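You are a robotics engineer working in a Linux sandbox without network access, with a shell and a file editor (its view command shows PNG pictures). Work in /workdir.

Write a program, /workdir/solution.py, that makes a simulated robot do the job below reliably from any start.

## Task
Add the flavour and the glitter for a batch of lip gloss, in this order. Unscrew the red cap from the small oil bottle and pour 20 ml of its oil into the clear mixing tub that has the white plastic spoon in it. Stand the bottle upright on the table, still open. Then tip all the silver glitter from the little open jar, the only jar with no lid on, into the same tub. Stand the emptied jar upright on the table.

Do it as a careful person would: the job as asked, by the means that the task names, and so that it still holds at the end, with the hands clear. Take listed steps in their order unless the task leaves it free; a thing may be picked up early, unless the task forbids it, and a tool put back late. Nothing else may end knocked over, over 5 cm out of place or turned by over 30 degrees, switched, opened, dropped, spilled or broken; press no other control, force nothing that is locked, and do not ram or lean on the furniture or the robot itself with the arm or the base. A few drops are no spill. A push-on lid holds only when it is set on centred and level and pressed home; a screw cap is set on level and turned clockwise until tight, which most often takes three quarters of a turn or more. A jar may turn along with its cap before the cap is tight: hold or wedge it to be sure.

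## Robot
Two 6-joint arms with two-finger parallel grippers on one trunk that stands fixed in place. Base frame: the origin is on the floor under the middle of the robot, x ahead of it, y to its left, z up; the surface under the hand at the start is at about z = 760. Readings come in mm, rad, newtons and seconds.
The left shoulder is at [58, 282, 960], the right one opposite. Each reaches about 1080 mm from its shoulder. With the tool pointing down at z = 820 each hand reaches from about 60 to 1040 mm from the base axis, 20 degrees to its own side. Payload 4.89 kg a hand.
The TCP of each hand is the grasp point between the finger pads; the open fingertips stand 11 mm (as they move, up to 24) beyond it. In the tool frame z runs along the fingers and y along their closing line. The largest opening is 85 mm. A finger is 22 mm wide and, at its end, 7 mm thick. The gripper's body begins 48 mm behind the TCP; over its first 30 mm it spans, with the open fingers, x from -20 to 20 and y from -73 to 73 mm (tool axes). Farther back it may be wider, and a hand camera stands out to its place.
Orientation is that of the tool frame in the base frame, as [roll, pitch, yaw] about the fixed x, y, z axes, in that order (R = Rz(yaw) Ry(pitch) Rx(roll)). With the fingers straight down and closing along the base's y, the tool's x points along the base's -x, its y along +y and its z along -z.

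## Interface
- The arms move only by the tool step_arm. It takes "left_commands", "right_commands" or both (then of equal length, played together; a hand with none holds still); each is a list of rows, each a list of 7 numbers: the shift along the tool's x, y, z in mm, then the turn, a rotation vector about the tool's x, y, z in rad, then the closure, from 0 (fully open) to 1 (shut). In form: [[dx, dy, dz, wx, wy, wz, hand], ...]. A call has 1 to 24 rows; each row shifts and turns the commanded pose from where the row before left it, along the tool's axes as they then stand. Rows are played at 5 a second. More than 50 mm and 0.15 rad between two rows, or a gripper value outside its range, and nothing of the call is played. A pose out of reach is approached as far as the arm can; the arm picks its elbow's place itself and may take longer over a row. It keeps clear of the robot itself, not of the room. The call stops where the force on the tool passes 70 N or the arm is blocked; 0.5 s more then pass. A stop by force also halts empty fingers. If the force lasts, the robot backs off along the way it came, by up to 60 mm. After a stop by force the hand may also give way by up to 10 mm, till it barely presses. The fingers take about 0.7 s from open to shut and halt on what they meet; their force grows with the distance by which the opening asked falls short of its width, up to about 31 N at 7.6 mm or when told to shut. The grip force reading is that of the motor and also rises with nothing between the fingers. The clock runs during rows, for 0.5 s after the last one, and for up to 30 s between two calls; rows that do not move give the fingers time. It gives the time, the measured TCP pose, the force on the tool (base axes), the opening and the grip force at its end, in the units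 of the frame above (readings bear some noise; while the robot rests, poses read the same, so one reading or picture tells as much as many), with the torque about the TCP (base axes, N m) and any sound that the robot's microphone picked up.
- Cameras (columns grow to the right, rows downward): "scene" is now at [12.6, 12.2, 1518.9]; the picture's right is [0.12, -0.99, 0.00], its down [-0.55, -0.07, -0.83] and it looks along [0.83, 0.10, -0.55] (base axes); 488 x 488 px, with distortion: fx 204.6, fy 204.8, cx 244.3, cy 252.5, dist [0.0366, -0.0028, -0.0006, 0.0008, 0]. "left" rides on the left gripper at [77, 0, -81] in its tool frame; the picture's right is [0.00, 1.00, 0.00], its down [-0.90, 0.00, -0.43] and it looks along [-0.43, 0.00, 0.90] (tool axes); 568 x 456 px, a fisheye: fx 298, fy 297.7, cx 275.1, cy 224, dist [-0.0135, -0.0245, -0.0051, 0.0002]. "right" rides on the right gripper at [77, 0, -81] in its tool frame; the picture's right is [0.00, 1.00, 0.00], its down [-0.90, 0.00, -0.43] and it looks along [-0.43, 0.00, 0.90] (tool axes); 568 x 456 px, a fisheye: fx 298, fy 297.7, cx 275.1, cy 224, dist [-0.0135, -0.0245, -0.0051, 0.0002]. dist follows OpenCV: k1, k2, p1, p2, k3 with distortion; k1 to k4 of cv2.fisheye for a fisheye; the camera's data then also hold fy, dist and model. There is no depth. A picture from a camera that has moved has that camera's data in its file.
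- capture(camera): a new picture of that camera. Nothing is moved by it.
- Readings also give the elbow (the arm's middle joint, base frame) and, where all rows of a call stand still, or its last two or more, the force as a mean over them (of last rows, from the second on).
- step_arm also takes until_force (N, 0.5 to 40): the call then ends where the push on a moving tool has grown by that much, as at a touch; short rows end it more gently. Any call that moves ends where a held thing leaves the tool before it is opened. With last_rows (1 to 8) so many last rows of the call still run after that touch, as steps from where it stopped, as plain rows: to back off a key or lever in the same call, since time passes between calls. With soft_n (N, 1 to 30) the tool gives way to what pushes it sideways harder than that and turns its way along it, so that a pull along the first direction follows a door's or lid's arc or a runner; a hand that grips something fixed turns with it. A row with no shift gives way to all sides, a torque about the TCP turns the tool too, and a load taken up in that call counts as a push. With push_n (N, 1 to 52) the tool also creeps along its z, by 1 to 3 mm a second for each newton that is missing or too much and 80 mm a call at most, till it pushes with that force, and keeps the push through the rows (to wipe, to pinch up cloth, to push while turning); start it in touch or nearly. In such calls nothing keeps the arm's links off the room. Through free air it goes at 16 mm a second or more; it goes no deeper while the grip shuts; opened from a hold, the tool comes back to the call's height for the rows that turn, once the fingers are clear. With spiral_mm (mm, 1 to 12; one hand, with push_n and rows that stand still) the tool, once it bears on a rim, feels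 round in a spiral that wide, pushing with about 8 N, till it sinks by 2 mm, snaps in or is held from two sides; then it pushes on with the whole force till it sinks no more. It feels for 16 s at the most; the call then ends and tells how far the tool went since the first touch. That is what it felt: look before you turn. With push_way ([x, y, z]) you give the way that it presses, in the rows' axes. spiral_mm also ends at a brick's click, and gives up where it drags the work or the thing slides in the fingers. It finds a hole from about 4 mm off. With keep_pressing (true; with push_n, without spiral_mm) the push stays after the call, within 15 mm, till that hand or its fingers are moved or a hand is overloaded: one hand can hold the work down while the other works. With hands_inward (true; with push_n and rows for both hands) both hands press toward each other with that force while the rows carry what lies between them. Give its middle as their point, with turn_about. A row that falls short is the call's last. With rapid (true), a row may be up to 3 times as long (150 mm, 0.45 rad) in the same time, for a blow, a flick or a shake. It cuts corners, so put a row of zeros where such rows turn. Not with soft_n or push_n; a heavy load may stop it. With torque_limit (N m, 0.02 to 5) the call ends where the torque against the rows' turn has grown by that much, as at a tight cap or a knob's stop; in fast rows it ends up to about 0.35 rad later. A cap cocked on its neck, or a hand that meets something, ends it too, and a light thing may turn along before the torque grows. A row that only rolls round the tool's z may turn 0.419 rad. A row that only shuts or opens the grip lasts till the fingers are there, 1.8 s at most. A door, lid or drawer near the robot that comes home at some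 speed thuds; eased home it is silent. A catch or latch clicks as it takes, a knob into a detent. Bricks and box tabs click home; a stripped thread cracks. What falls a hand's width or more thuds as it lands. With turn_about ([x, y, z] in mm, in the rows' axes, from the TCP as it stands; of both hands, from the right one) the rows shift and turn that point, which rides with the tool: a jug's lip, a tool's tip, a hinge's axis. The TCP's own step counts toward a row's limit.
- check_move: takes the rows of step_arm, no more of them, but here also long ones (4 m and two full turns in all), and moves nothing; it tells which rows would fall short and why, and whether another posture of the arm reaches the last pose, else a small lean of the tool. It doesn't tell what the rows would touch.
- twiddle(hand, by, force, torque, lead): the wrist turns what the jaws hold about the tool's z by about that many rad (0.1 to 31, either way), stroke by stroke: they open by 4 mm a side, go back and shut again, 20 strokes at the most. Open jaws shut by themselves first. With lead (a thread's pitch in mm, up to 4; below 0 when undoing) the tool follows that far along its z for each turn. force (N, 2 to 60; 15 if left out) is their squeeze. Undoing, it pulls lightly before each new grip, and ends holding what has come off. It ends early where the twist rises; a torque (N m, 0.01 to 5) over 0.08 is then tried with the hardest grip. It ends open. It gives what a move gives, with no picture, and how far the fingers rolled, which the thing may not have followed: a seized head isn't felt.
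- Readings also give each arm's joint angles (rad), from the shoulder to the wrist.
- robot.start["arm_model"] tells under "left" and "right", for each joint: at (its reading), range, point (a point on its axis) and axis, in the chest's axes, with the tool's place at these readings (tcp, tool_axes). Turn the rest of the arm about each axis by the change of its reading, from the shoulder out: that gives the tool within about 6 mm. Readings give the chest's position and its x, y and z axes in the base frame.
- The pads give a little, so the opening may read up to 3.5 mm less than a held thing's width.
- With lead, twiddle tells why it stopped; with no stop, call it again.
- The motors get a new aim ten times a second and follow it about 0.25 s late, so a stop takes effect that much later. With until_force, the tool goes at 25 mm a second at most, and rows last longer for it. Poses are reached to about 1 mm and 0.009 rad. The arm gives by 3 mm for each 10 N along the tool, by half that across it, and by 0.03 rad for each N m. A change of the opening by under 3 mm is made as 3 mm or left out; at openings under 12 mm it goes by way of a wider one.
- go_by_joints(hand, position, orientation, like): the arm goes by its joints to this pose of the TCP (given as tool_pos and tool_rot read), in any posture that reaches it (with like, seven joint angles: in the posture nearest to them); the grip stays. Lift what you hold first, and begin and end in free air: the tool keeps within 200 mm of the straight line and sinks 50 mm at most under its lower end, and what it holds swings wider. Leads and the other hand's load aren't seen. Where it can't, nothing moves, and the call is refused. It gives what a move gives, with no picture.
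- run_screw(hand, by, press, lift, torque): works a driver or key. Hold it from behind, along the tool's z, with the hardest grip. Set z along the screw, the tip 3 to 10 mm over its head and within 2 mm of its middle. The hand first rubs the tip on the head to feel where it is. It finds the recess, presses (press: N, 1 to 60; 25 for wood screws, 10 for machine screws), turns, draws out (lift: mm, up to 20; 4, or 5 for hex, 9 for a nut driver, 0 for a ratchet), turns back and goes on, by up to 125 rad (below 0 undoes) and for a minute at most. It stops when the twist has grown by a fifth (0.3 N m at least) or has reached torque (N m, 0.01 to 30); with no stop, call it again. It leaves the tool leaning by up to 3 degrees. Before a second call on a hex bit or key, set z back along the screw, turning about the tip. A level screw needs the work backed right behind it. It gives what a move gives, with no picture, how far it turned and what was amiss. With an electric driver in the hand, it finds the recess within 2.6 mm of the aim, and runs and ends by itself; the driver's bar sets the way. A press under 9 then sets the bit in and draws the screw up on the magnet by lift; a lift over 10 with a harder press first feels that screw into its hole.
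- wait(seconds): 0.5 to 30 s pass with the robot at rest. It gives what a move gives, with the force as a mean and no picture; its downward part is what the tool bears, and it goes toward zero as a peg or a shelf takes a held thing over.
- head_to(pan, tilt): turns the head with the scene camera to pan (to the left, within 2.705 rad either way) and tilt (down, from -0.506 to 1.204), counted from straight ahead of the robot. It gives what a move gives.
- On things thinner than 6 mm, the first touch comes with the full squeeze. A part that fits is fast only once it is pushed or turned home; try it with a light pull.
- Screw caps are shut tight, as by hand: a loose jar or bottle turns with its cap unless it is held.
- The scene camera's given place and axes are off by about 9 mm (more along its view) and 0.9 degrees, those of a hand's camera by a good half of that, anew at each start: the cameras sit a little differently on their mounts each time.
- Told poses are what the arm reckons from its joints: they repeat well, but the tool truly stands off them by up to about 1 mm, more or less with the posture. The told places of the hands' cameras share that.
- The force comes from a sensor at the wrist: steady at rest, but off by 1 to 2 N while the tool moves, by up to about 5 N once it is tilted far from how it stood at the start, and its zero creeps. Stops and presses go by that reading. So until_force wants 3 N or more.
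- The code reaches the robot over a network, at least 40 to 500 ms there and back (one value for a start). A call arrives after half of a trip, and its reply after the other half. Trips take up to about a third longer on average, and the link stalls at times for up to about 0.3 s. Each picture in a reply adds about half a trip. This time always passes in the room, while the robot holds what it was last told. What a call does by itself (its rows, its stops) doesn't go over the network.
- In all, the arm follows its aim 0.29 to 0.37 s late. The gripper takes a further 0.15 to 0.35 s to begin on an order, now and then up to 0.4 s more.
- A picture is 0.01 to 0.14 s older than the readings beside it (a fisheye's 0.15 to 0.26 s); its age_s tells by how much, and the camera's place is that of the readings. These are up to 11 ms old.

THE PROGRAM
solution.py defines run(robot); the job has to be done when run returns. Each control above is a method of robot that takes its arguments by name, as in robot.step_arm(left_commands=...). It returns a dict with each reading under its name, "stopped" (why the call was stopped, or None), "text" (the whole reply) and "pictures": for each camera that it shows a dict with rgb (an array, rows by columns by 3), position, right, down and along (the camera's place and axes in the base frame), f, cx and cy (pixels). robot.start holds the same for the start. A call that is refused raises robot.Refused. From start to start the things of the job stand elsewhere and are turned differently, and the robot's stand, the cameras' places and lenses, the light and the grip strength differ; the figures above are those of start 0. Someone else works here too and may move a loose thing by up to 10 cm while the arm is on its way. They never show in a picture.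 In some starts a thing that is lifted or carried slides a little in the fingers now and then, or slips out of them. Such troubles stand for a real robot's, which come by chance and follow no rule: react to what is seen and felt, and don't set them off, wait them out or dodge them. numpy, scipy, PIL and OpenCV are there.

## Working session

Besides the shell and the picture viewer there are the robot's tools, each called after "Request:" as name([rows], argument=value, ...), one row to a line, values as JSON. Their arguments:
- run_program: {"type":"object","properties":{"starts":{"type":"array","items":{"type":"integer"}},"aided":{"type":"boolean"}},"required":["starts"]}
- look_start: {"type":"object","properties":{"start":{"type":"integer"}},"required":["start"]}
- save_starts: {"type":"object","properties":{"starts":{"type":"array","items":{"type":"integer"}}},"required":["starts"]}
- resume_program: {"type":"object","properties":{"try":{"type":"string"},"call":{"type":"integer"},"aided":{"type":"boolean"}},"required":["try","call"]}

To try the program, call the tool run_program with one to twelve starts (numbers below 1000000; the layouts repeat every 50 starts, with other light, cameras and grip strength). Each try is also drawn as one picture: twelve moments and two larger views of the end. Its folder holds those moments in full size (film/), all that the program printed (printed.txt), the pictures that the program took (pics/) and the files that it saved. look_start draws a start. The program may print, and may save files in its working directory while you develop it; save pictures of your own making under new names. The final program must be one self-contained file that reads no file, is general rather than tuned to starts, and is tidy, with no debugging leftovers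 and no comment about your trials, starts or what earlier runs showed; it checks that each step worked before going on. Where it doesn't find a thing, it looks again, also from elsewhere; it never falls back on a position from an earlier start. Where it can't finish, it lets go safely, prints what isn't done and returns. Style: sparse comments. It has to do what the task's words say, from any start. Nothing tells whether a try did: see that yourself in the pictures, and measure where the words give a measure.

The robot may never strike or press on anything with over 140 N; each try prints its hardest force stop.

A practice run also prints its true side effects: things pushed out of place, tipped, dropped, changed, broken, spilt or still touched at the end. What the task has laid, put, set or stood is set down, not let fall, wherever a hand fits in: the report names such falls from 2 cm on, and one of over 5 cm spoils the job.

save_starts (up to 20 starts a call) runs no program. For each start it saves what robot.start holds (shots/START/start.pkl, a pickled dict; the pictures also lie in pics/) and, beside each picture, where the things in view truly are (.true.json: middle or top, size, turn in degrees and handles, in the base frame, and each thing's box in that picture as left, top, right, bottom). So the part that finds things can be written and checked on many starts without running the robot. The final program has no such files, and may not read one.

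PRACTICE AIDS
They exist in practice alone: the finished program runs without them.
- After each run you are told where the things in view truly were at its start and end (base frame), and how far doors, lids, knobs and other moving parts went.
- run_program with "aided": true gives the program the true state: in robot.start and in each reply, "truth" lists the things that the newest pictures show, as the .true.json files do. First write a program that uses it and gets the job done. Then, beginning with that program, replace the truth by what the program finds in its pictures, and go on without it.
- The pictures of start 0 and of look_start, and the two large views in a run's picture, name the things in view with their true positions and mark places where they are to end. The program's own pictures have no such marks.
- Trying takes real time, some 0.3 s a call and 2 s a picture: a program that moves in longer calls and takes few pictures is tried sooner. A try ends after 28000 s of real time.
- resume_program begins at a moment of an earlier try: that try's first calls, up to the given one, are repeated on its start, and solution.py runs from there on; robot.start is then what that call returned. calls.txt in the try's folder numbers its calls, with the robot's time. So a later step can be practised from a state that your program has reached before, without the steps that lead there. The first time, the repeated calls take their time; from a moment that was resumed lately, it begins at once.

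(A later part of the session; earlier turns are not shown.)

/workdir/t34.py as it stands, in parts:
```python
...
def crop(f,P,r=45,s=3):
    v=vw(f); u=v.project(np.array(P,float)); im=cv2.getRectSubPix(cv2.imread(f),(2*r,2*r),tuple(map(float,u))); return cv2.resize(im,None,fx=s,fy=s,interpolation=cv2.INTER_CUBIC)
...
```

View /workdir/pics/speck051b.png

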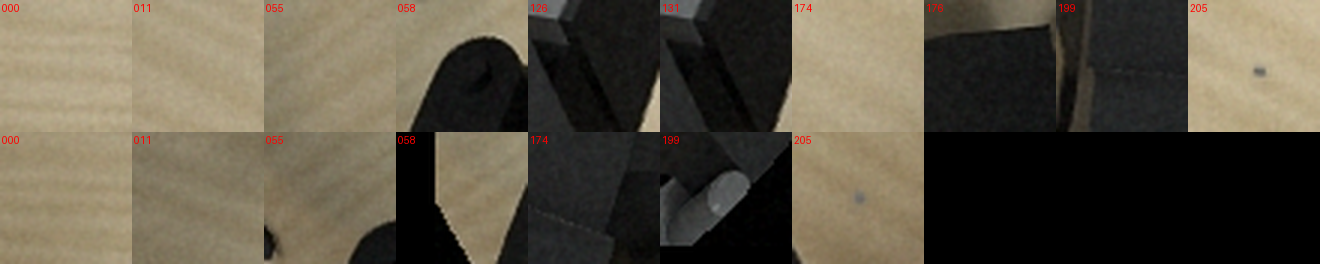

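```bash
cd /workdir && sed -n 1,42p solution.py; sed -n '1100,1339p' solution.py
```

```text
"""Pours 20 ml of oil, measured on the kitchen scale, and then the glitter into the mixing tub.

Lengths are in mm, named angles (azimuth, pitch, tilt) in degrees, rotation vectors in rad.
"""
from contextlib import suppress

import cv2
import numpy as np
from scipy.optimize import least_squares
from scipy.spatial.transform import Rotation

UP = np.array([0.0, 0.0, 1.0])
TABLE = 760.0
AREA = (440.0, 1160.0, -520.0, 720.0)

# Heights are counted from the thing's foot.
CAP_TOP, CAP_RADIUS, CAP_HEIGHT = 96.0, 12.3, 19.0
CAP_SHAPE = ((12.0, 0.0), (12.3, 13.2), (12.0, 18.6))
COLLAR_TOP, COLLAR_RADIUS, COLLAR_HEIGHT = 78.9, 12.2, 1.3
COLLAR_SHAPE = ((COLLAR_RADIUS, 0.0), (COLLAR_RADIUS, COLLAR_HEIGHT))
BOTTLE_HEIGHT, BOTTLE_RADIUS = 93.0, 18.0
JAR_HEIGHT, JAR_RADIUS = 32.0, 21.0
JAR_RING_TOP, JAR_RING_MIDDLE, JAR_RING_RADIUS = 22.8, 21.7, 20.6
JAR_RING_SHAPE = ((JAR_RING_RADIUS, 0.0), (JAR_RING_RADIUS, 2.2))
TUB_RIM, TUB_HALF_SIZE, SPOON_TOP = 70.0, (64.0, 70.0), 90.0
SCALE_TOP, DISPLAY_SIZE, DISPLAY_TO_MIDDLE = 18.0, (58.0, 23.5), 86.0

# The scale's digits, in cells of 1.5 mm.
DIGITS = """
...--... ....-... ...--... ....-... .....-.. ..----.. ..-++-.. .-+++++. ....-... ...-....
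..+###-. ..+##+.. .-####+. .-####-. ....##+. .+#####. .+####-. -######- .-####+. .-####-.
.+#--##. .+#+#+.. .+#--##- .##--##. ...+##+. .##-.... -#+.-#+. .----##. .##--##- .+#--##-
.##..+#- .-.-#+.. .+-..+#- .+-..+#- ..-#+#+. .#+..... -#-..... ....-#-. .##..+#- .##..-#+
-#+..-#- ...-#+.. .....##- ....-#+. ..#+-#+. .##+#+-. +####+-. ....#+.. .+#+-##. .##..-#+
-#+..-#- ...-#+.. ....+#+. ...###.. .+#.-#+. .##++##- +##-+#+. ...+#-.. .-####-. .+#+-##+
-#+..-#- ...-#+.. ..-##+.. ...--##. -#-.-#+. .....+#+ +#-..##. ...##... .##--+#- .-+####+
-##..+#- ...-#+.. .-##-... .--..-#+ +######+ .....-#+ +#-..##. ..-#+... +#+..-#+ .....-#-
.+#-.##. ...-#+.. .+#+.--. -##..+#+ -+--+##- -##..+#- -##--#+. ..+#-... -##..+#+ .+#-.+#-
.-####+. .+#####+ -######+ .+#####. ....-#+. .+####+. .-####-. ..+#-... .+#####. .-####+.
..-++-.. .-++---- .-----+- ..-++-.. .....+-. ..-++-.. ....-... ..-+.... ..-++-.. ..-++-..
"""

        left, right, bottle = self.left, self.right, self.bottle
        axes = frame(HOLDING_AZIMUTH, bottle.pitch)

        def fits(spot):
            return (self.grasp_gap(left, bottle, spot, axes) > 15
                    and right.arm.reaches([(spot + 180 * UP, CAP_GRIP_AXES)], TOP_POSTURE))

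        self.take(left, bottle)
        self.stand(left, self.free_spot(WORK_PLACE, fits), HOLDING_AZIMUTH)
        left.held = None
        left.grip(0.35)
        left.move(*self.grasp_poses(bottle, bottle.foot, axes)[-1], step=8)
        left.grip(SHUT)
        if abs(left.width - bottle.width) > 4:
            raise Slipped("the bottle isn't between the fingers")
        left.held = bottle

    def unscrew(self):
        right = self.right
        grip = self.bottle.foot + (CAP_TOP + 10.5) * UP
        loose, swing, rise = 0.55, 0.75, 0.7
        right.closure = loose
        right.follow([(grip + 40 * UP, CAP_GRIP_AXES), (grip + 30 * UP, rolled(CAP_GRIP_AXES, swing))])
        for stroke in range(12):
            right.move(grip + stroke * rise * UP, rolled(CAP_GRIP_AXES, swing), step=15)
            right.grip(SHUT)
            if abs(right.width - 2 * CAP_RADIUS) > 3.5:
                raise Trouble("the fingers missed the cap")
            right.roll(-2 * swing, rise, spin=0.26)
            if stroke >= 4 and not right.move(right.position + 14 * UP, step=2.5, until_force=6):
                return
            right.grip(loose)
            right.roll(2 * swing)
        raise Trouble("the cap doesn't come off")

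    def lay_cap(self):
        left, right, axes = self.left, self.right, CAP_GRIP_AXES
        holder = [(at_height(left.position - back * heading(HOLDING_AZIMUTH), TABLE + 200), 60.0)
                  for back in (0, 90, 180, 270)]

        def fits(spot):
            poses = [(spot + height * UP, axes) for height in (25, 140)]
            return (clearance(poses, hand_balls(45), self.obstacles() + holder) > 15
                    and right.arm.reaches(poses, right.angles))

        spot = self.free_spot(self.bottle.foot + 170 * heading(HOLDING_AZIMUTH - 70), fits)
        right.follow([(at_height(right.position, TABLE + 140), right.axes), (spot + 140 * UP, axes),
                      (spot + 33 * UP, axes)])
        if abs(right.width - 2 * CAP_RADIUS) > 3.5:
            raise Slipped("the cap is no longer between the fingers")
        self.touch_down(right, TABLE + 24, TABLE)
        self.cap = spot + 15 * UP
        right.grip(0.4)

    def uncap(self):
        right = self.right
        self.hold_for_opening()
        self.calibrate(right, self.bottle.foot)
        self.bottle.note_hold(self.left, self.bottle.foot, UP)
        for _ in range(3):
            try:
                self.unscrew()
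                self.lay_cap()
                break
            except Slipped:
                print("The cap slipped out of the fingers.")
                right.grip(0.4)
                right.move(at_height(right.position, TRAVEL_HEIGHT))
                if find_collar(self.left.look(), self.bottle.foot) is not None:
                    break
        else:
            raise Trouble("the cap keeps slipping")
        self.capped, right.closure = False, OPEN
        right.swing_over(True, TOP_POSE["right"])

    # Pouring

    def pour_poses(self, thing, azimuth, way, short, tilts):
        """Poses that roll the held thing to the tilts, its mouth over the tub and all else just clear of it."""
        axes, axis = frame(azimuth, POUR_PITCH), thing.axis_in_hand
        mouth = thing.foot_in_hand + thing.height * axis
        body = [[*(thing.foot_in_hand + along * axis), thing.radius + 3] for along in (12, thing.height / 2)]
        balls = np.vstack([hand_balls(thing.width), body])
        poses = []
        for tilt in np.radians(tilts):
            roll = np.arccos(np.clip((np.cos(tilt) - axis[2] * axes[2, 2]) / (axis[0] * axes[2, 0]), -1, 1))
            turned = rolled(axes, way * roll)
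            position = self.tub - short * heading(azimuth) - turned @ mouth
            centres = position + balls[:, :3] @ turned.T
            outside = np.maximum(np.linalg.norm((centres - self.tub)[:, :2], axis=1) - balls[:, 3] - TUB_RADIUS, 0)
            floor = np.maximum(TABLE + SPOON_TOP + 6 - outside, TABLE + 45)
            poses.append((position + np.max(floor + balls[:, 3] - centres[:, 2]) * UP, turned))
        return poses

    def plan_pour(self, hand, tilts):
        way = 1 if hand is self.left else -1
        for short in (10, 22, 32):
            for offset in (0, 10, -10, 20, -20):
                poses = self.pour_poses(hand.held, hand.arm.azimuth_to(self.tub) + offset, way, short, tilts)
                if hand.arm.reaches(poses[:-1:4] + poses[-1:], SIDE_POSTURE):
                    return poses
        raise Trouble("the tub is out of reach")

    def watch_tub(self, watcher):
        def finder(view):
            return find_tub(view, around(self.tub, 230))

        view = self.look_at(watcher, self.tub, 35 if watcher is self.right else -35, 250.0)
        found = finder(view)
        self.tub = self.search(watcher, "mixing tub", finder, self.tub) if found is None else found

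    def come_over_tub(self, hand, thing, watcher, tilts):
        """Brings the thing over the tub, not yet running, and gives the poses for the tilts."""
        for _ in range(6):
            self.take(hand, thing)
            self.watch_tub(watcher)
            position, axes = self.plan_pour(hand, tilts)[0]
            hand.travel(position + 35 * UP, axes)
            self.check_hold(hand)
            if thing.sits_well():
                poses = self.plan_pour(hand, tilts)
                hand.follow(poses[:4], step=20)
                found = find_tub(watcher.look(), around(self.tub, 230))
                if found is not None and level_distance(found, self.tub) < 20:
                    return poses
                hand.follow(poses[3::-1])
                self.park(hand)
            self.park(watcher)
        raise Trouble(f"the {thing.name} can't be brought safely over the tub")

    def weigh(self):
        left, bottle = self.left, self.bottle

        def display(view):
            return find_display(view, around(self.display[0], 170), 1.0)

        def reading(view):
            found = display(view)
            found = found and find_display(view, around(found[0], 70), 0.75)
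            self.display = found or self.display
            grams = found and read_grams(view, *found)
            return grams if grams and grams >= 15 else None

        self.take(left, bottle)
        middle, azimuth = self.display
        left.travel(at_height(middle, TRAVEL_HEIGHT) - 210 * heading(azimuth + 42), frame(azimuth - 5, bottle.pitch))
        self.display = display(left.look()) or self.search(left, "scale", display, middle)
        self.stand(left, self.scale_middle(), self.display[1] - 5)
        return reading(self.release(left)) or self.search(left, "scale's reading", reading, self.display[0])

    def pour_oil(self):
        left = self.left
        if self.full_weight is None:
            self.full_weight = self.weight = self.weigh()
        for _ in range(6):
            if self.weight is None:
                self.weight = self.weigh()
            poured = self.full_weight - self.weight
            if poured > OIL_GRAMS - 1:
                print(f"Oil poured: {poured} g by the scale, about {poured / OIL_GRAMS * 20:.0f} ml.")
                return
            begins, ends = np.interp([self.weight, self.full_weight - OIL_GRAMS], WEIGHTS, TILTS)
            tilt = ends if self.tilt is None else self.tilt + ends - begins
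            tilts = np.r_[10, 25, 40, 50, np.arange(57, begins - 8, 7), np.arange(begins - 6, tilt, 1.5), tilt]
            poses = self.come_over_tub(left, self.bottle, self.right, tilts)
            self.weight, self.tilt = None, tilt
            left.follow(poses[4:])
            left.move(*poses[-1])
            left.wait(7)
            left.follow(poses[-4:3:-3] + poses[3::-1])
        raise Trouble("the oil doesn't run as it should")

    def put_down(self, hand, thing):
        if hand.held is None:
            self.take(hand, thing)
        self.stand(hand, *self.standing_place(hand))
        self.release(hand)
        self.park(hand)

    def stand_bottle(self):
        self.park(self.right)
        self.put_down(self.left, self.bottle)

    def pour_glitter(self):
        right, jar = self.right, self.jar
        tilts = np.r_[20, 35, 50, 62, np.arange(70, 95, 7), np.arange(95, EMPTYING_TILT, 3), EMPTYING_TILT]
        for _ in range(3):
            if self.jar_tipped:
                self.take(right, jar)
            else:
                poses = self.come_over_tub(right, jar, self.left, tilts)
                right.follow(poses[4:])
                right.wait(2.5)
                self.jar_tipped = True
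                right.follow(poses[-3:3:-2] + poses[3::-1])
            self.park(self.left)
            view = self.hover(right, *self.standing_place(right))
            if glitter_share(view, *jar.held_at(right)) < 0.02:
                return
            self.jar_tipped = False
        raise Trouble("glitter is left in the jar")

    def stand_jar(self):
        self.put_down(self.right, self.jar)

    def let_go(self):
        """Stands down whatever is still held and takes the hands away."""
        for hand in (self.right, self.left):
            try:
                if hand.held is not None:
                    self.stand(hand, *self.standing_place(hand))
                    hand.held = None
                    hand.grip(OPEN)
                    hand.move(hand.position - 80 * hand.axes[:, 2], step=30)
                elif hand.closure != OPEN:
                    hand.grip(0.4)
                self.park(hand)
            except Trouble as trouble:
                print(f"While letting go: {trouble}.")


def run(robot):
    job = Job(robot)
    steps = [("find the things", job.survey), ("unscrew the cap", job.uncap), ("pour 20 ml of oil", job.pour_oil),
             ("stand the bottle on the table", job.stand_bottle), ("tip in the glitter", job.pour_glitter),
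             ("stand the jar on the table", job.stand_jar)]
    slips = 0
    while steps:
        try:
            steps[0][1]()
            steps.pop(0)
        except Exception as trouble:
            slips += 1
            if isinstance(trouble, Slipped) and slips <= 8:
                print(f"Trying again: {trouble}.")
                continue
            print(f"Stopped: {trouble}. Not done: {', '.join(name for name, _ in steps)}.")
            job.let_go()
            return
    print("Done.")
```

```bash
cd /workdir; ls runs | cut -d_ -f1 | uniq -c | tr '\n' ' '
```

```text
      1 002       1 004       1 005       1 006       1 007       1 008       1 009       1 010       4 011       4 012       3 013      12 014      12 015       1 016       1 017      12 018       6 019       4 020       3 021      12 022      12 023      12 024      12 025      12 026      12 027      12 028      10 029       6 030       6 031       1 032       6 033       1 034       4 035       6 036      12 037       6 038       4 039      10 040      12 041      12 042       5 043       5 044       6 045       4 046       3 047       2 048      12 049      12 050      12 051 
```

```bash
cd /workdir && cat > t47.py <<'E'
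import json,glob,os,numpy as np,cv2,sys
from PIL import Image, ImageDraw
tiles=[];n=0
for r in ('040','041','042','049','050','051'):
  for d in sorted(glob.glob(f'runs/{r}_start*')):
    R=sorted(glob.glob(d+'/pics/*_right.png'))
    if len(R)<5: continue
    n+=1
    p=R[-1]
    im=cv2.imread(p).astype(np.float32)
    g=cv2.GaussianBlur(im,(0,0),0.9)
    bg=cv2.medianBlur(im.astype(np.uint8),15).astype(np.float32)
    wood=(bg[...,2]>1.18*bg[...,0])&(bg[...,2]>95)
    wood=cv2.erode(wood.astype(np.uint8),np.ones((15,15)))>0
    diff=np.abs(g-bg).max(2)/np.maximum(bg[...,2],1)
    m=((diff>0.13)&wood).astype(np.uint8)
    k,lab,st,ce=cv2.connectedComponentsWithStats(cv2.dilate(m,np.ones((7,7))))
    for i in range(1,k):
        x,y=ce[i]
        if st[i,2]<=14 and st[i,3]<=14 and not(235<x<315 and 150<y<235):
            t=Image.open(p).convert('RGB').crop((int(x)-20,int(y)-20,int(x)+20,int(y)+20)).resize((100,100),Image.LANCZOS)
            ImageDraw.Draw(t).text((2,2),r+' '+d.split('start')[1],fill='red'); tiles.append(t)
print(n,len(tiles))
M=Image.new('RGB',(1400,100*(len(tiles)//14+1)))
for k,t in enumerate(tiles): M.paste(t,(k%14*100,k//14*100))
M.save('pics/specks.png')
E
python3 t47.py
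```

```text
69 411
```

View /workdir/pics/specks.png

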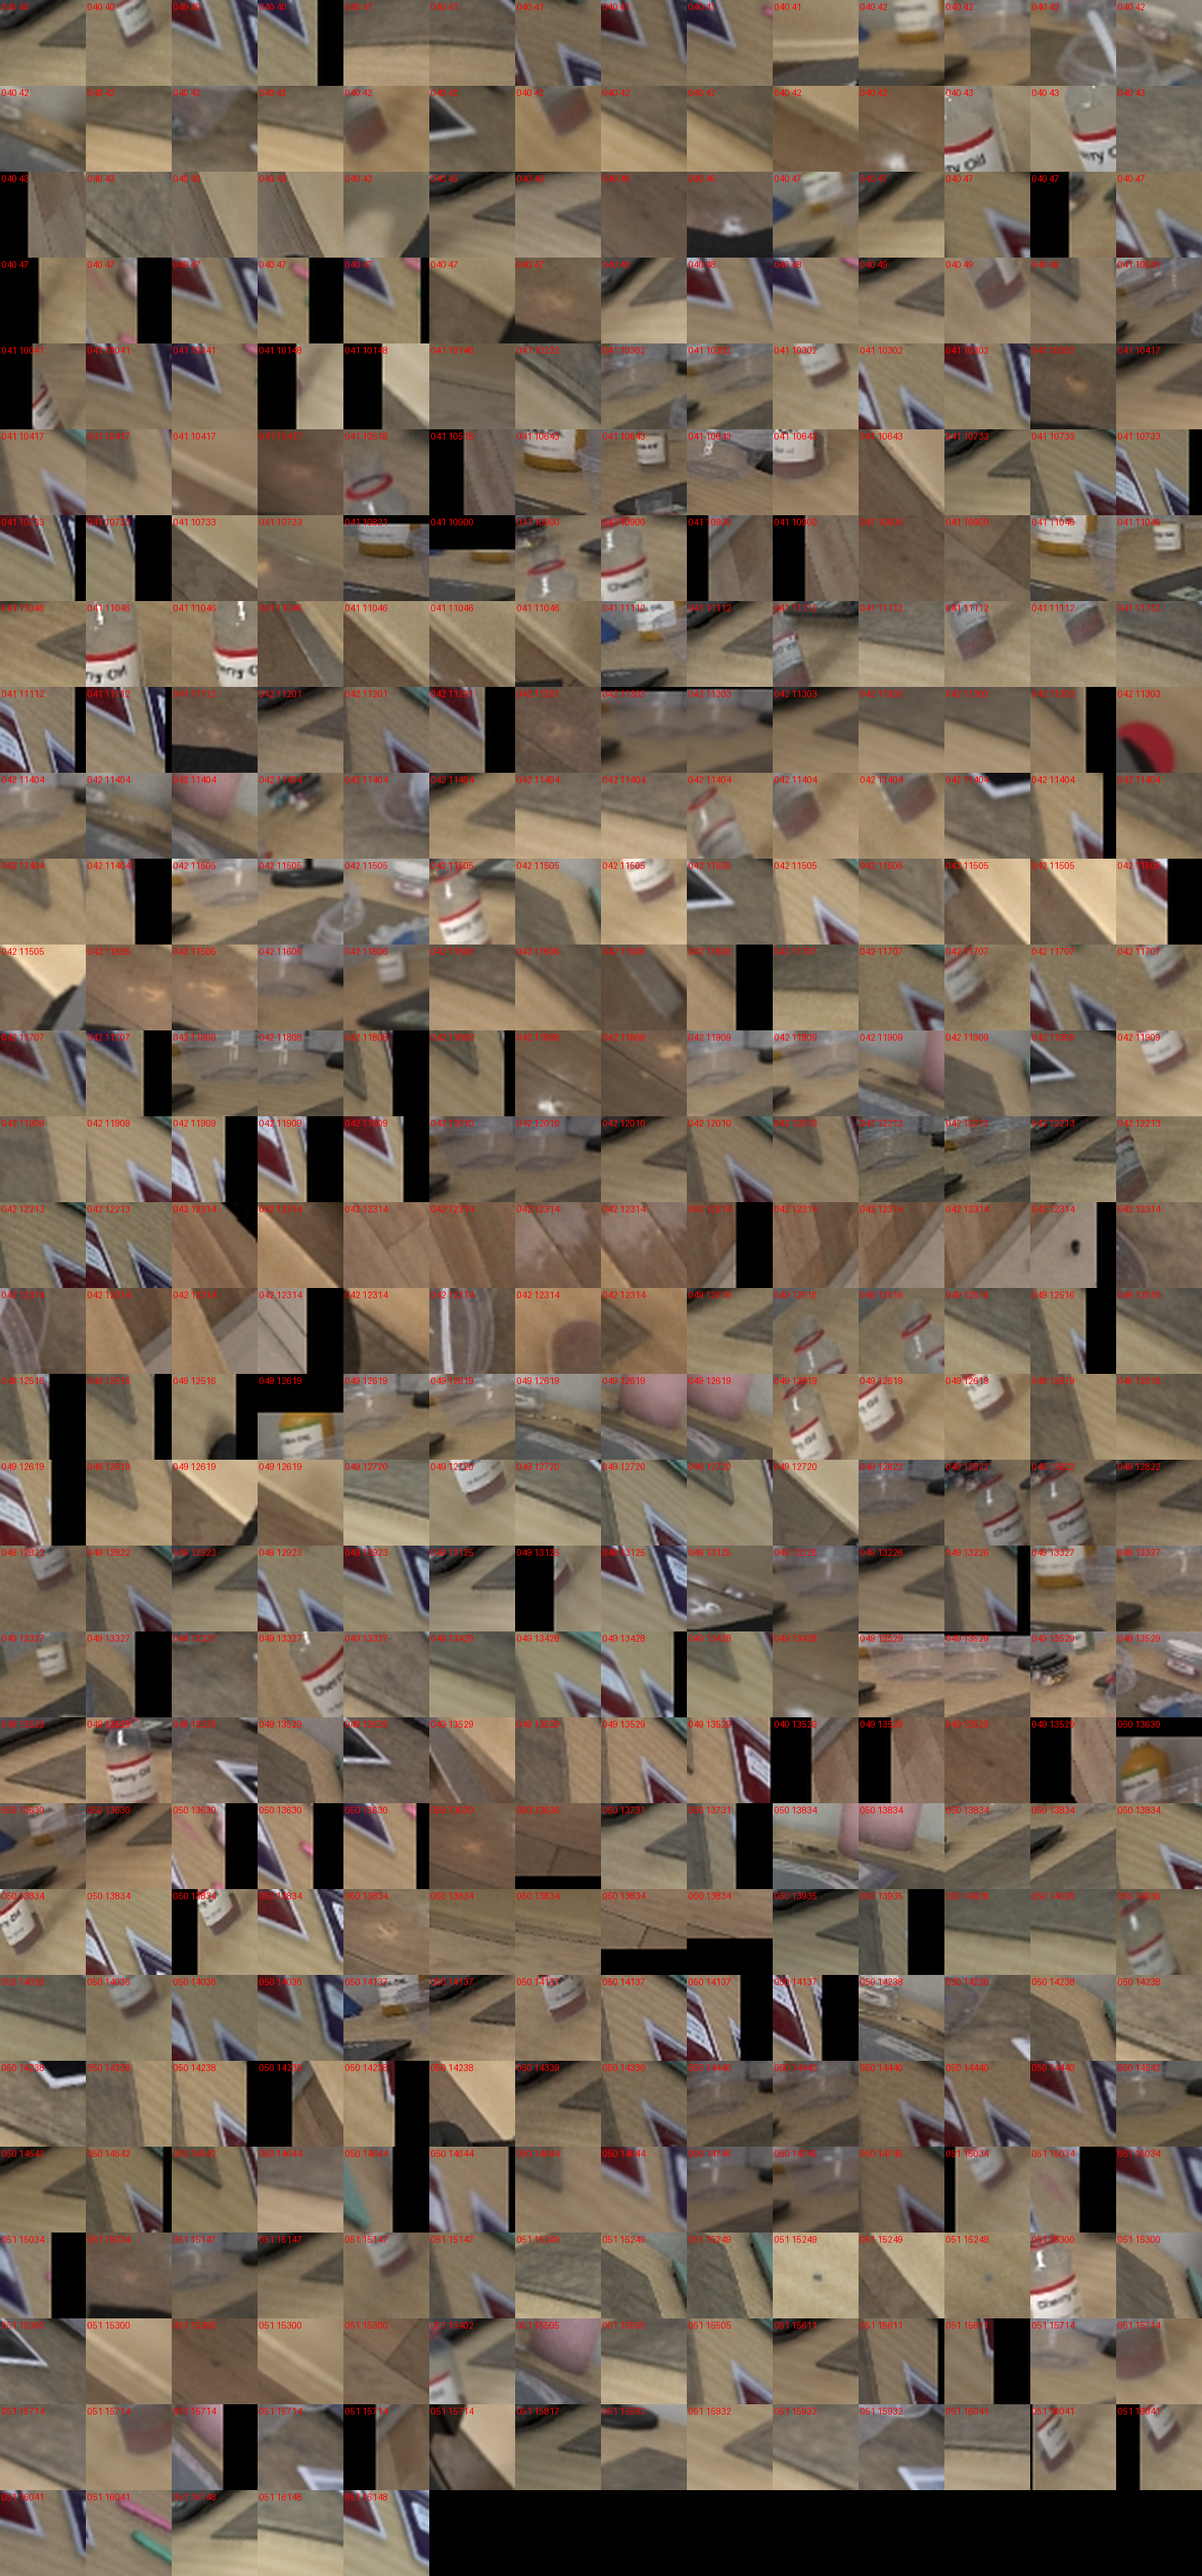

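```bash
cd /workdir && cat > t48.py <<'E'
import json,glob,numpy as np
from PIL import Image, ImageDraw
ds=sorted(glob.glob('runs/051_start*'))
M=Image.new('RGB',(440*4,330*3))
for k,d in enumerate(ds):
    p=sorted(glob.glob(d+'/pics/*_right.png'))[-2]
    im=Image.open(p).convert('RGB')
    cx={'15034':215,'15147':315,'15249':345,'15300':400,'15402':245,'15505':330,'15611':335,'15714':470,'15817':335,'15932':460,'16041':160,'16148':220}[d[-5:]]
    t=im.crop((cx-146,0,cx+146,219)).resize((440,330),Image.LANCZOS)
    ImageDraw.Draw(t).text((3,3),d[-5:],fill='yellow'); M.paste(t,(k%4*440,k//4*330))
M.save('pics/mat051.png')
E
python3 t48.py; cmp solution.py runs/051_start16148/solution.py && echo unchanged
```

```text
unchanged
```

View /workdir/pics/mat051.png

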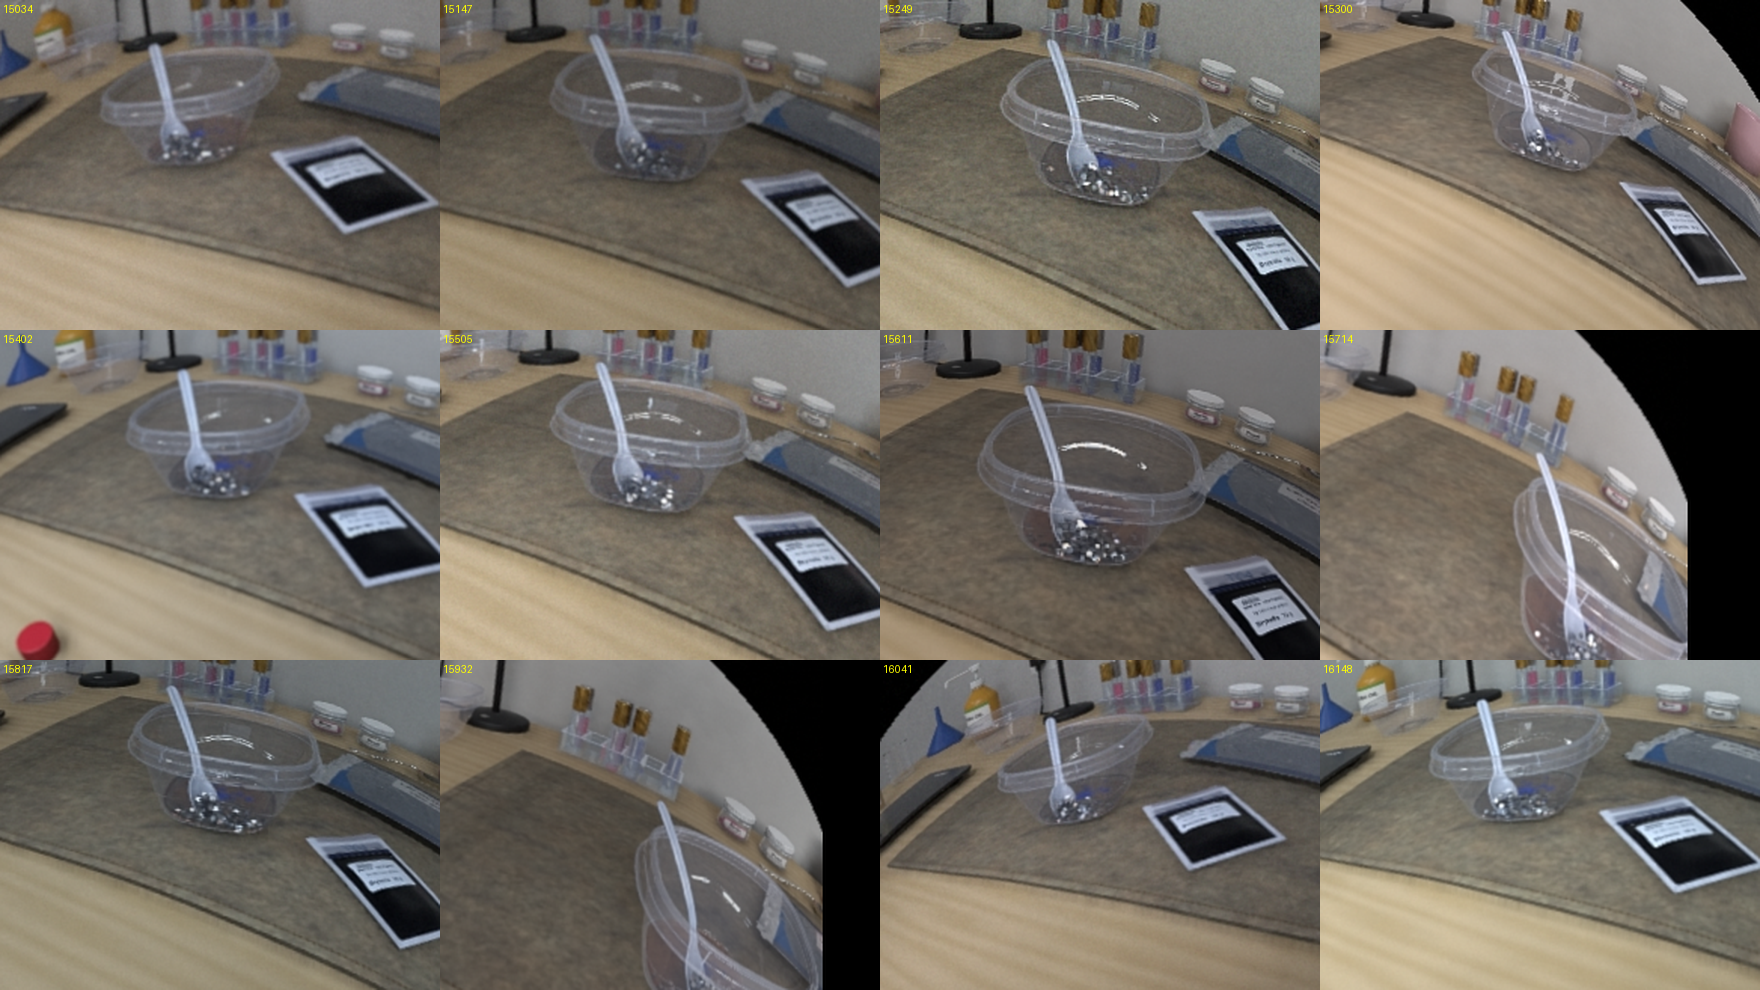

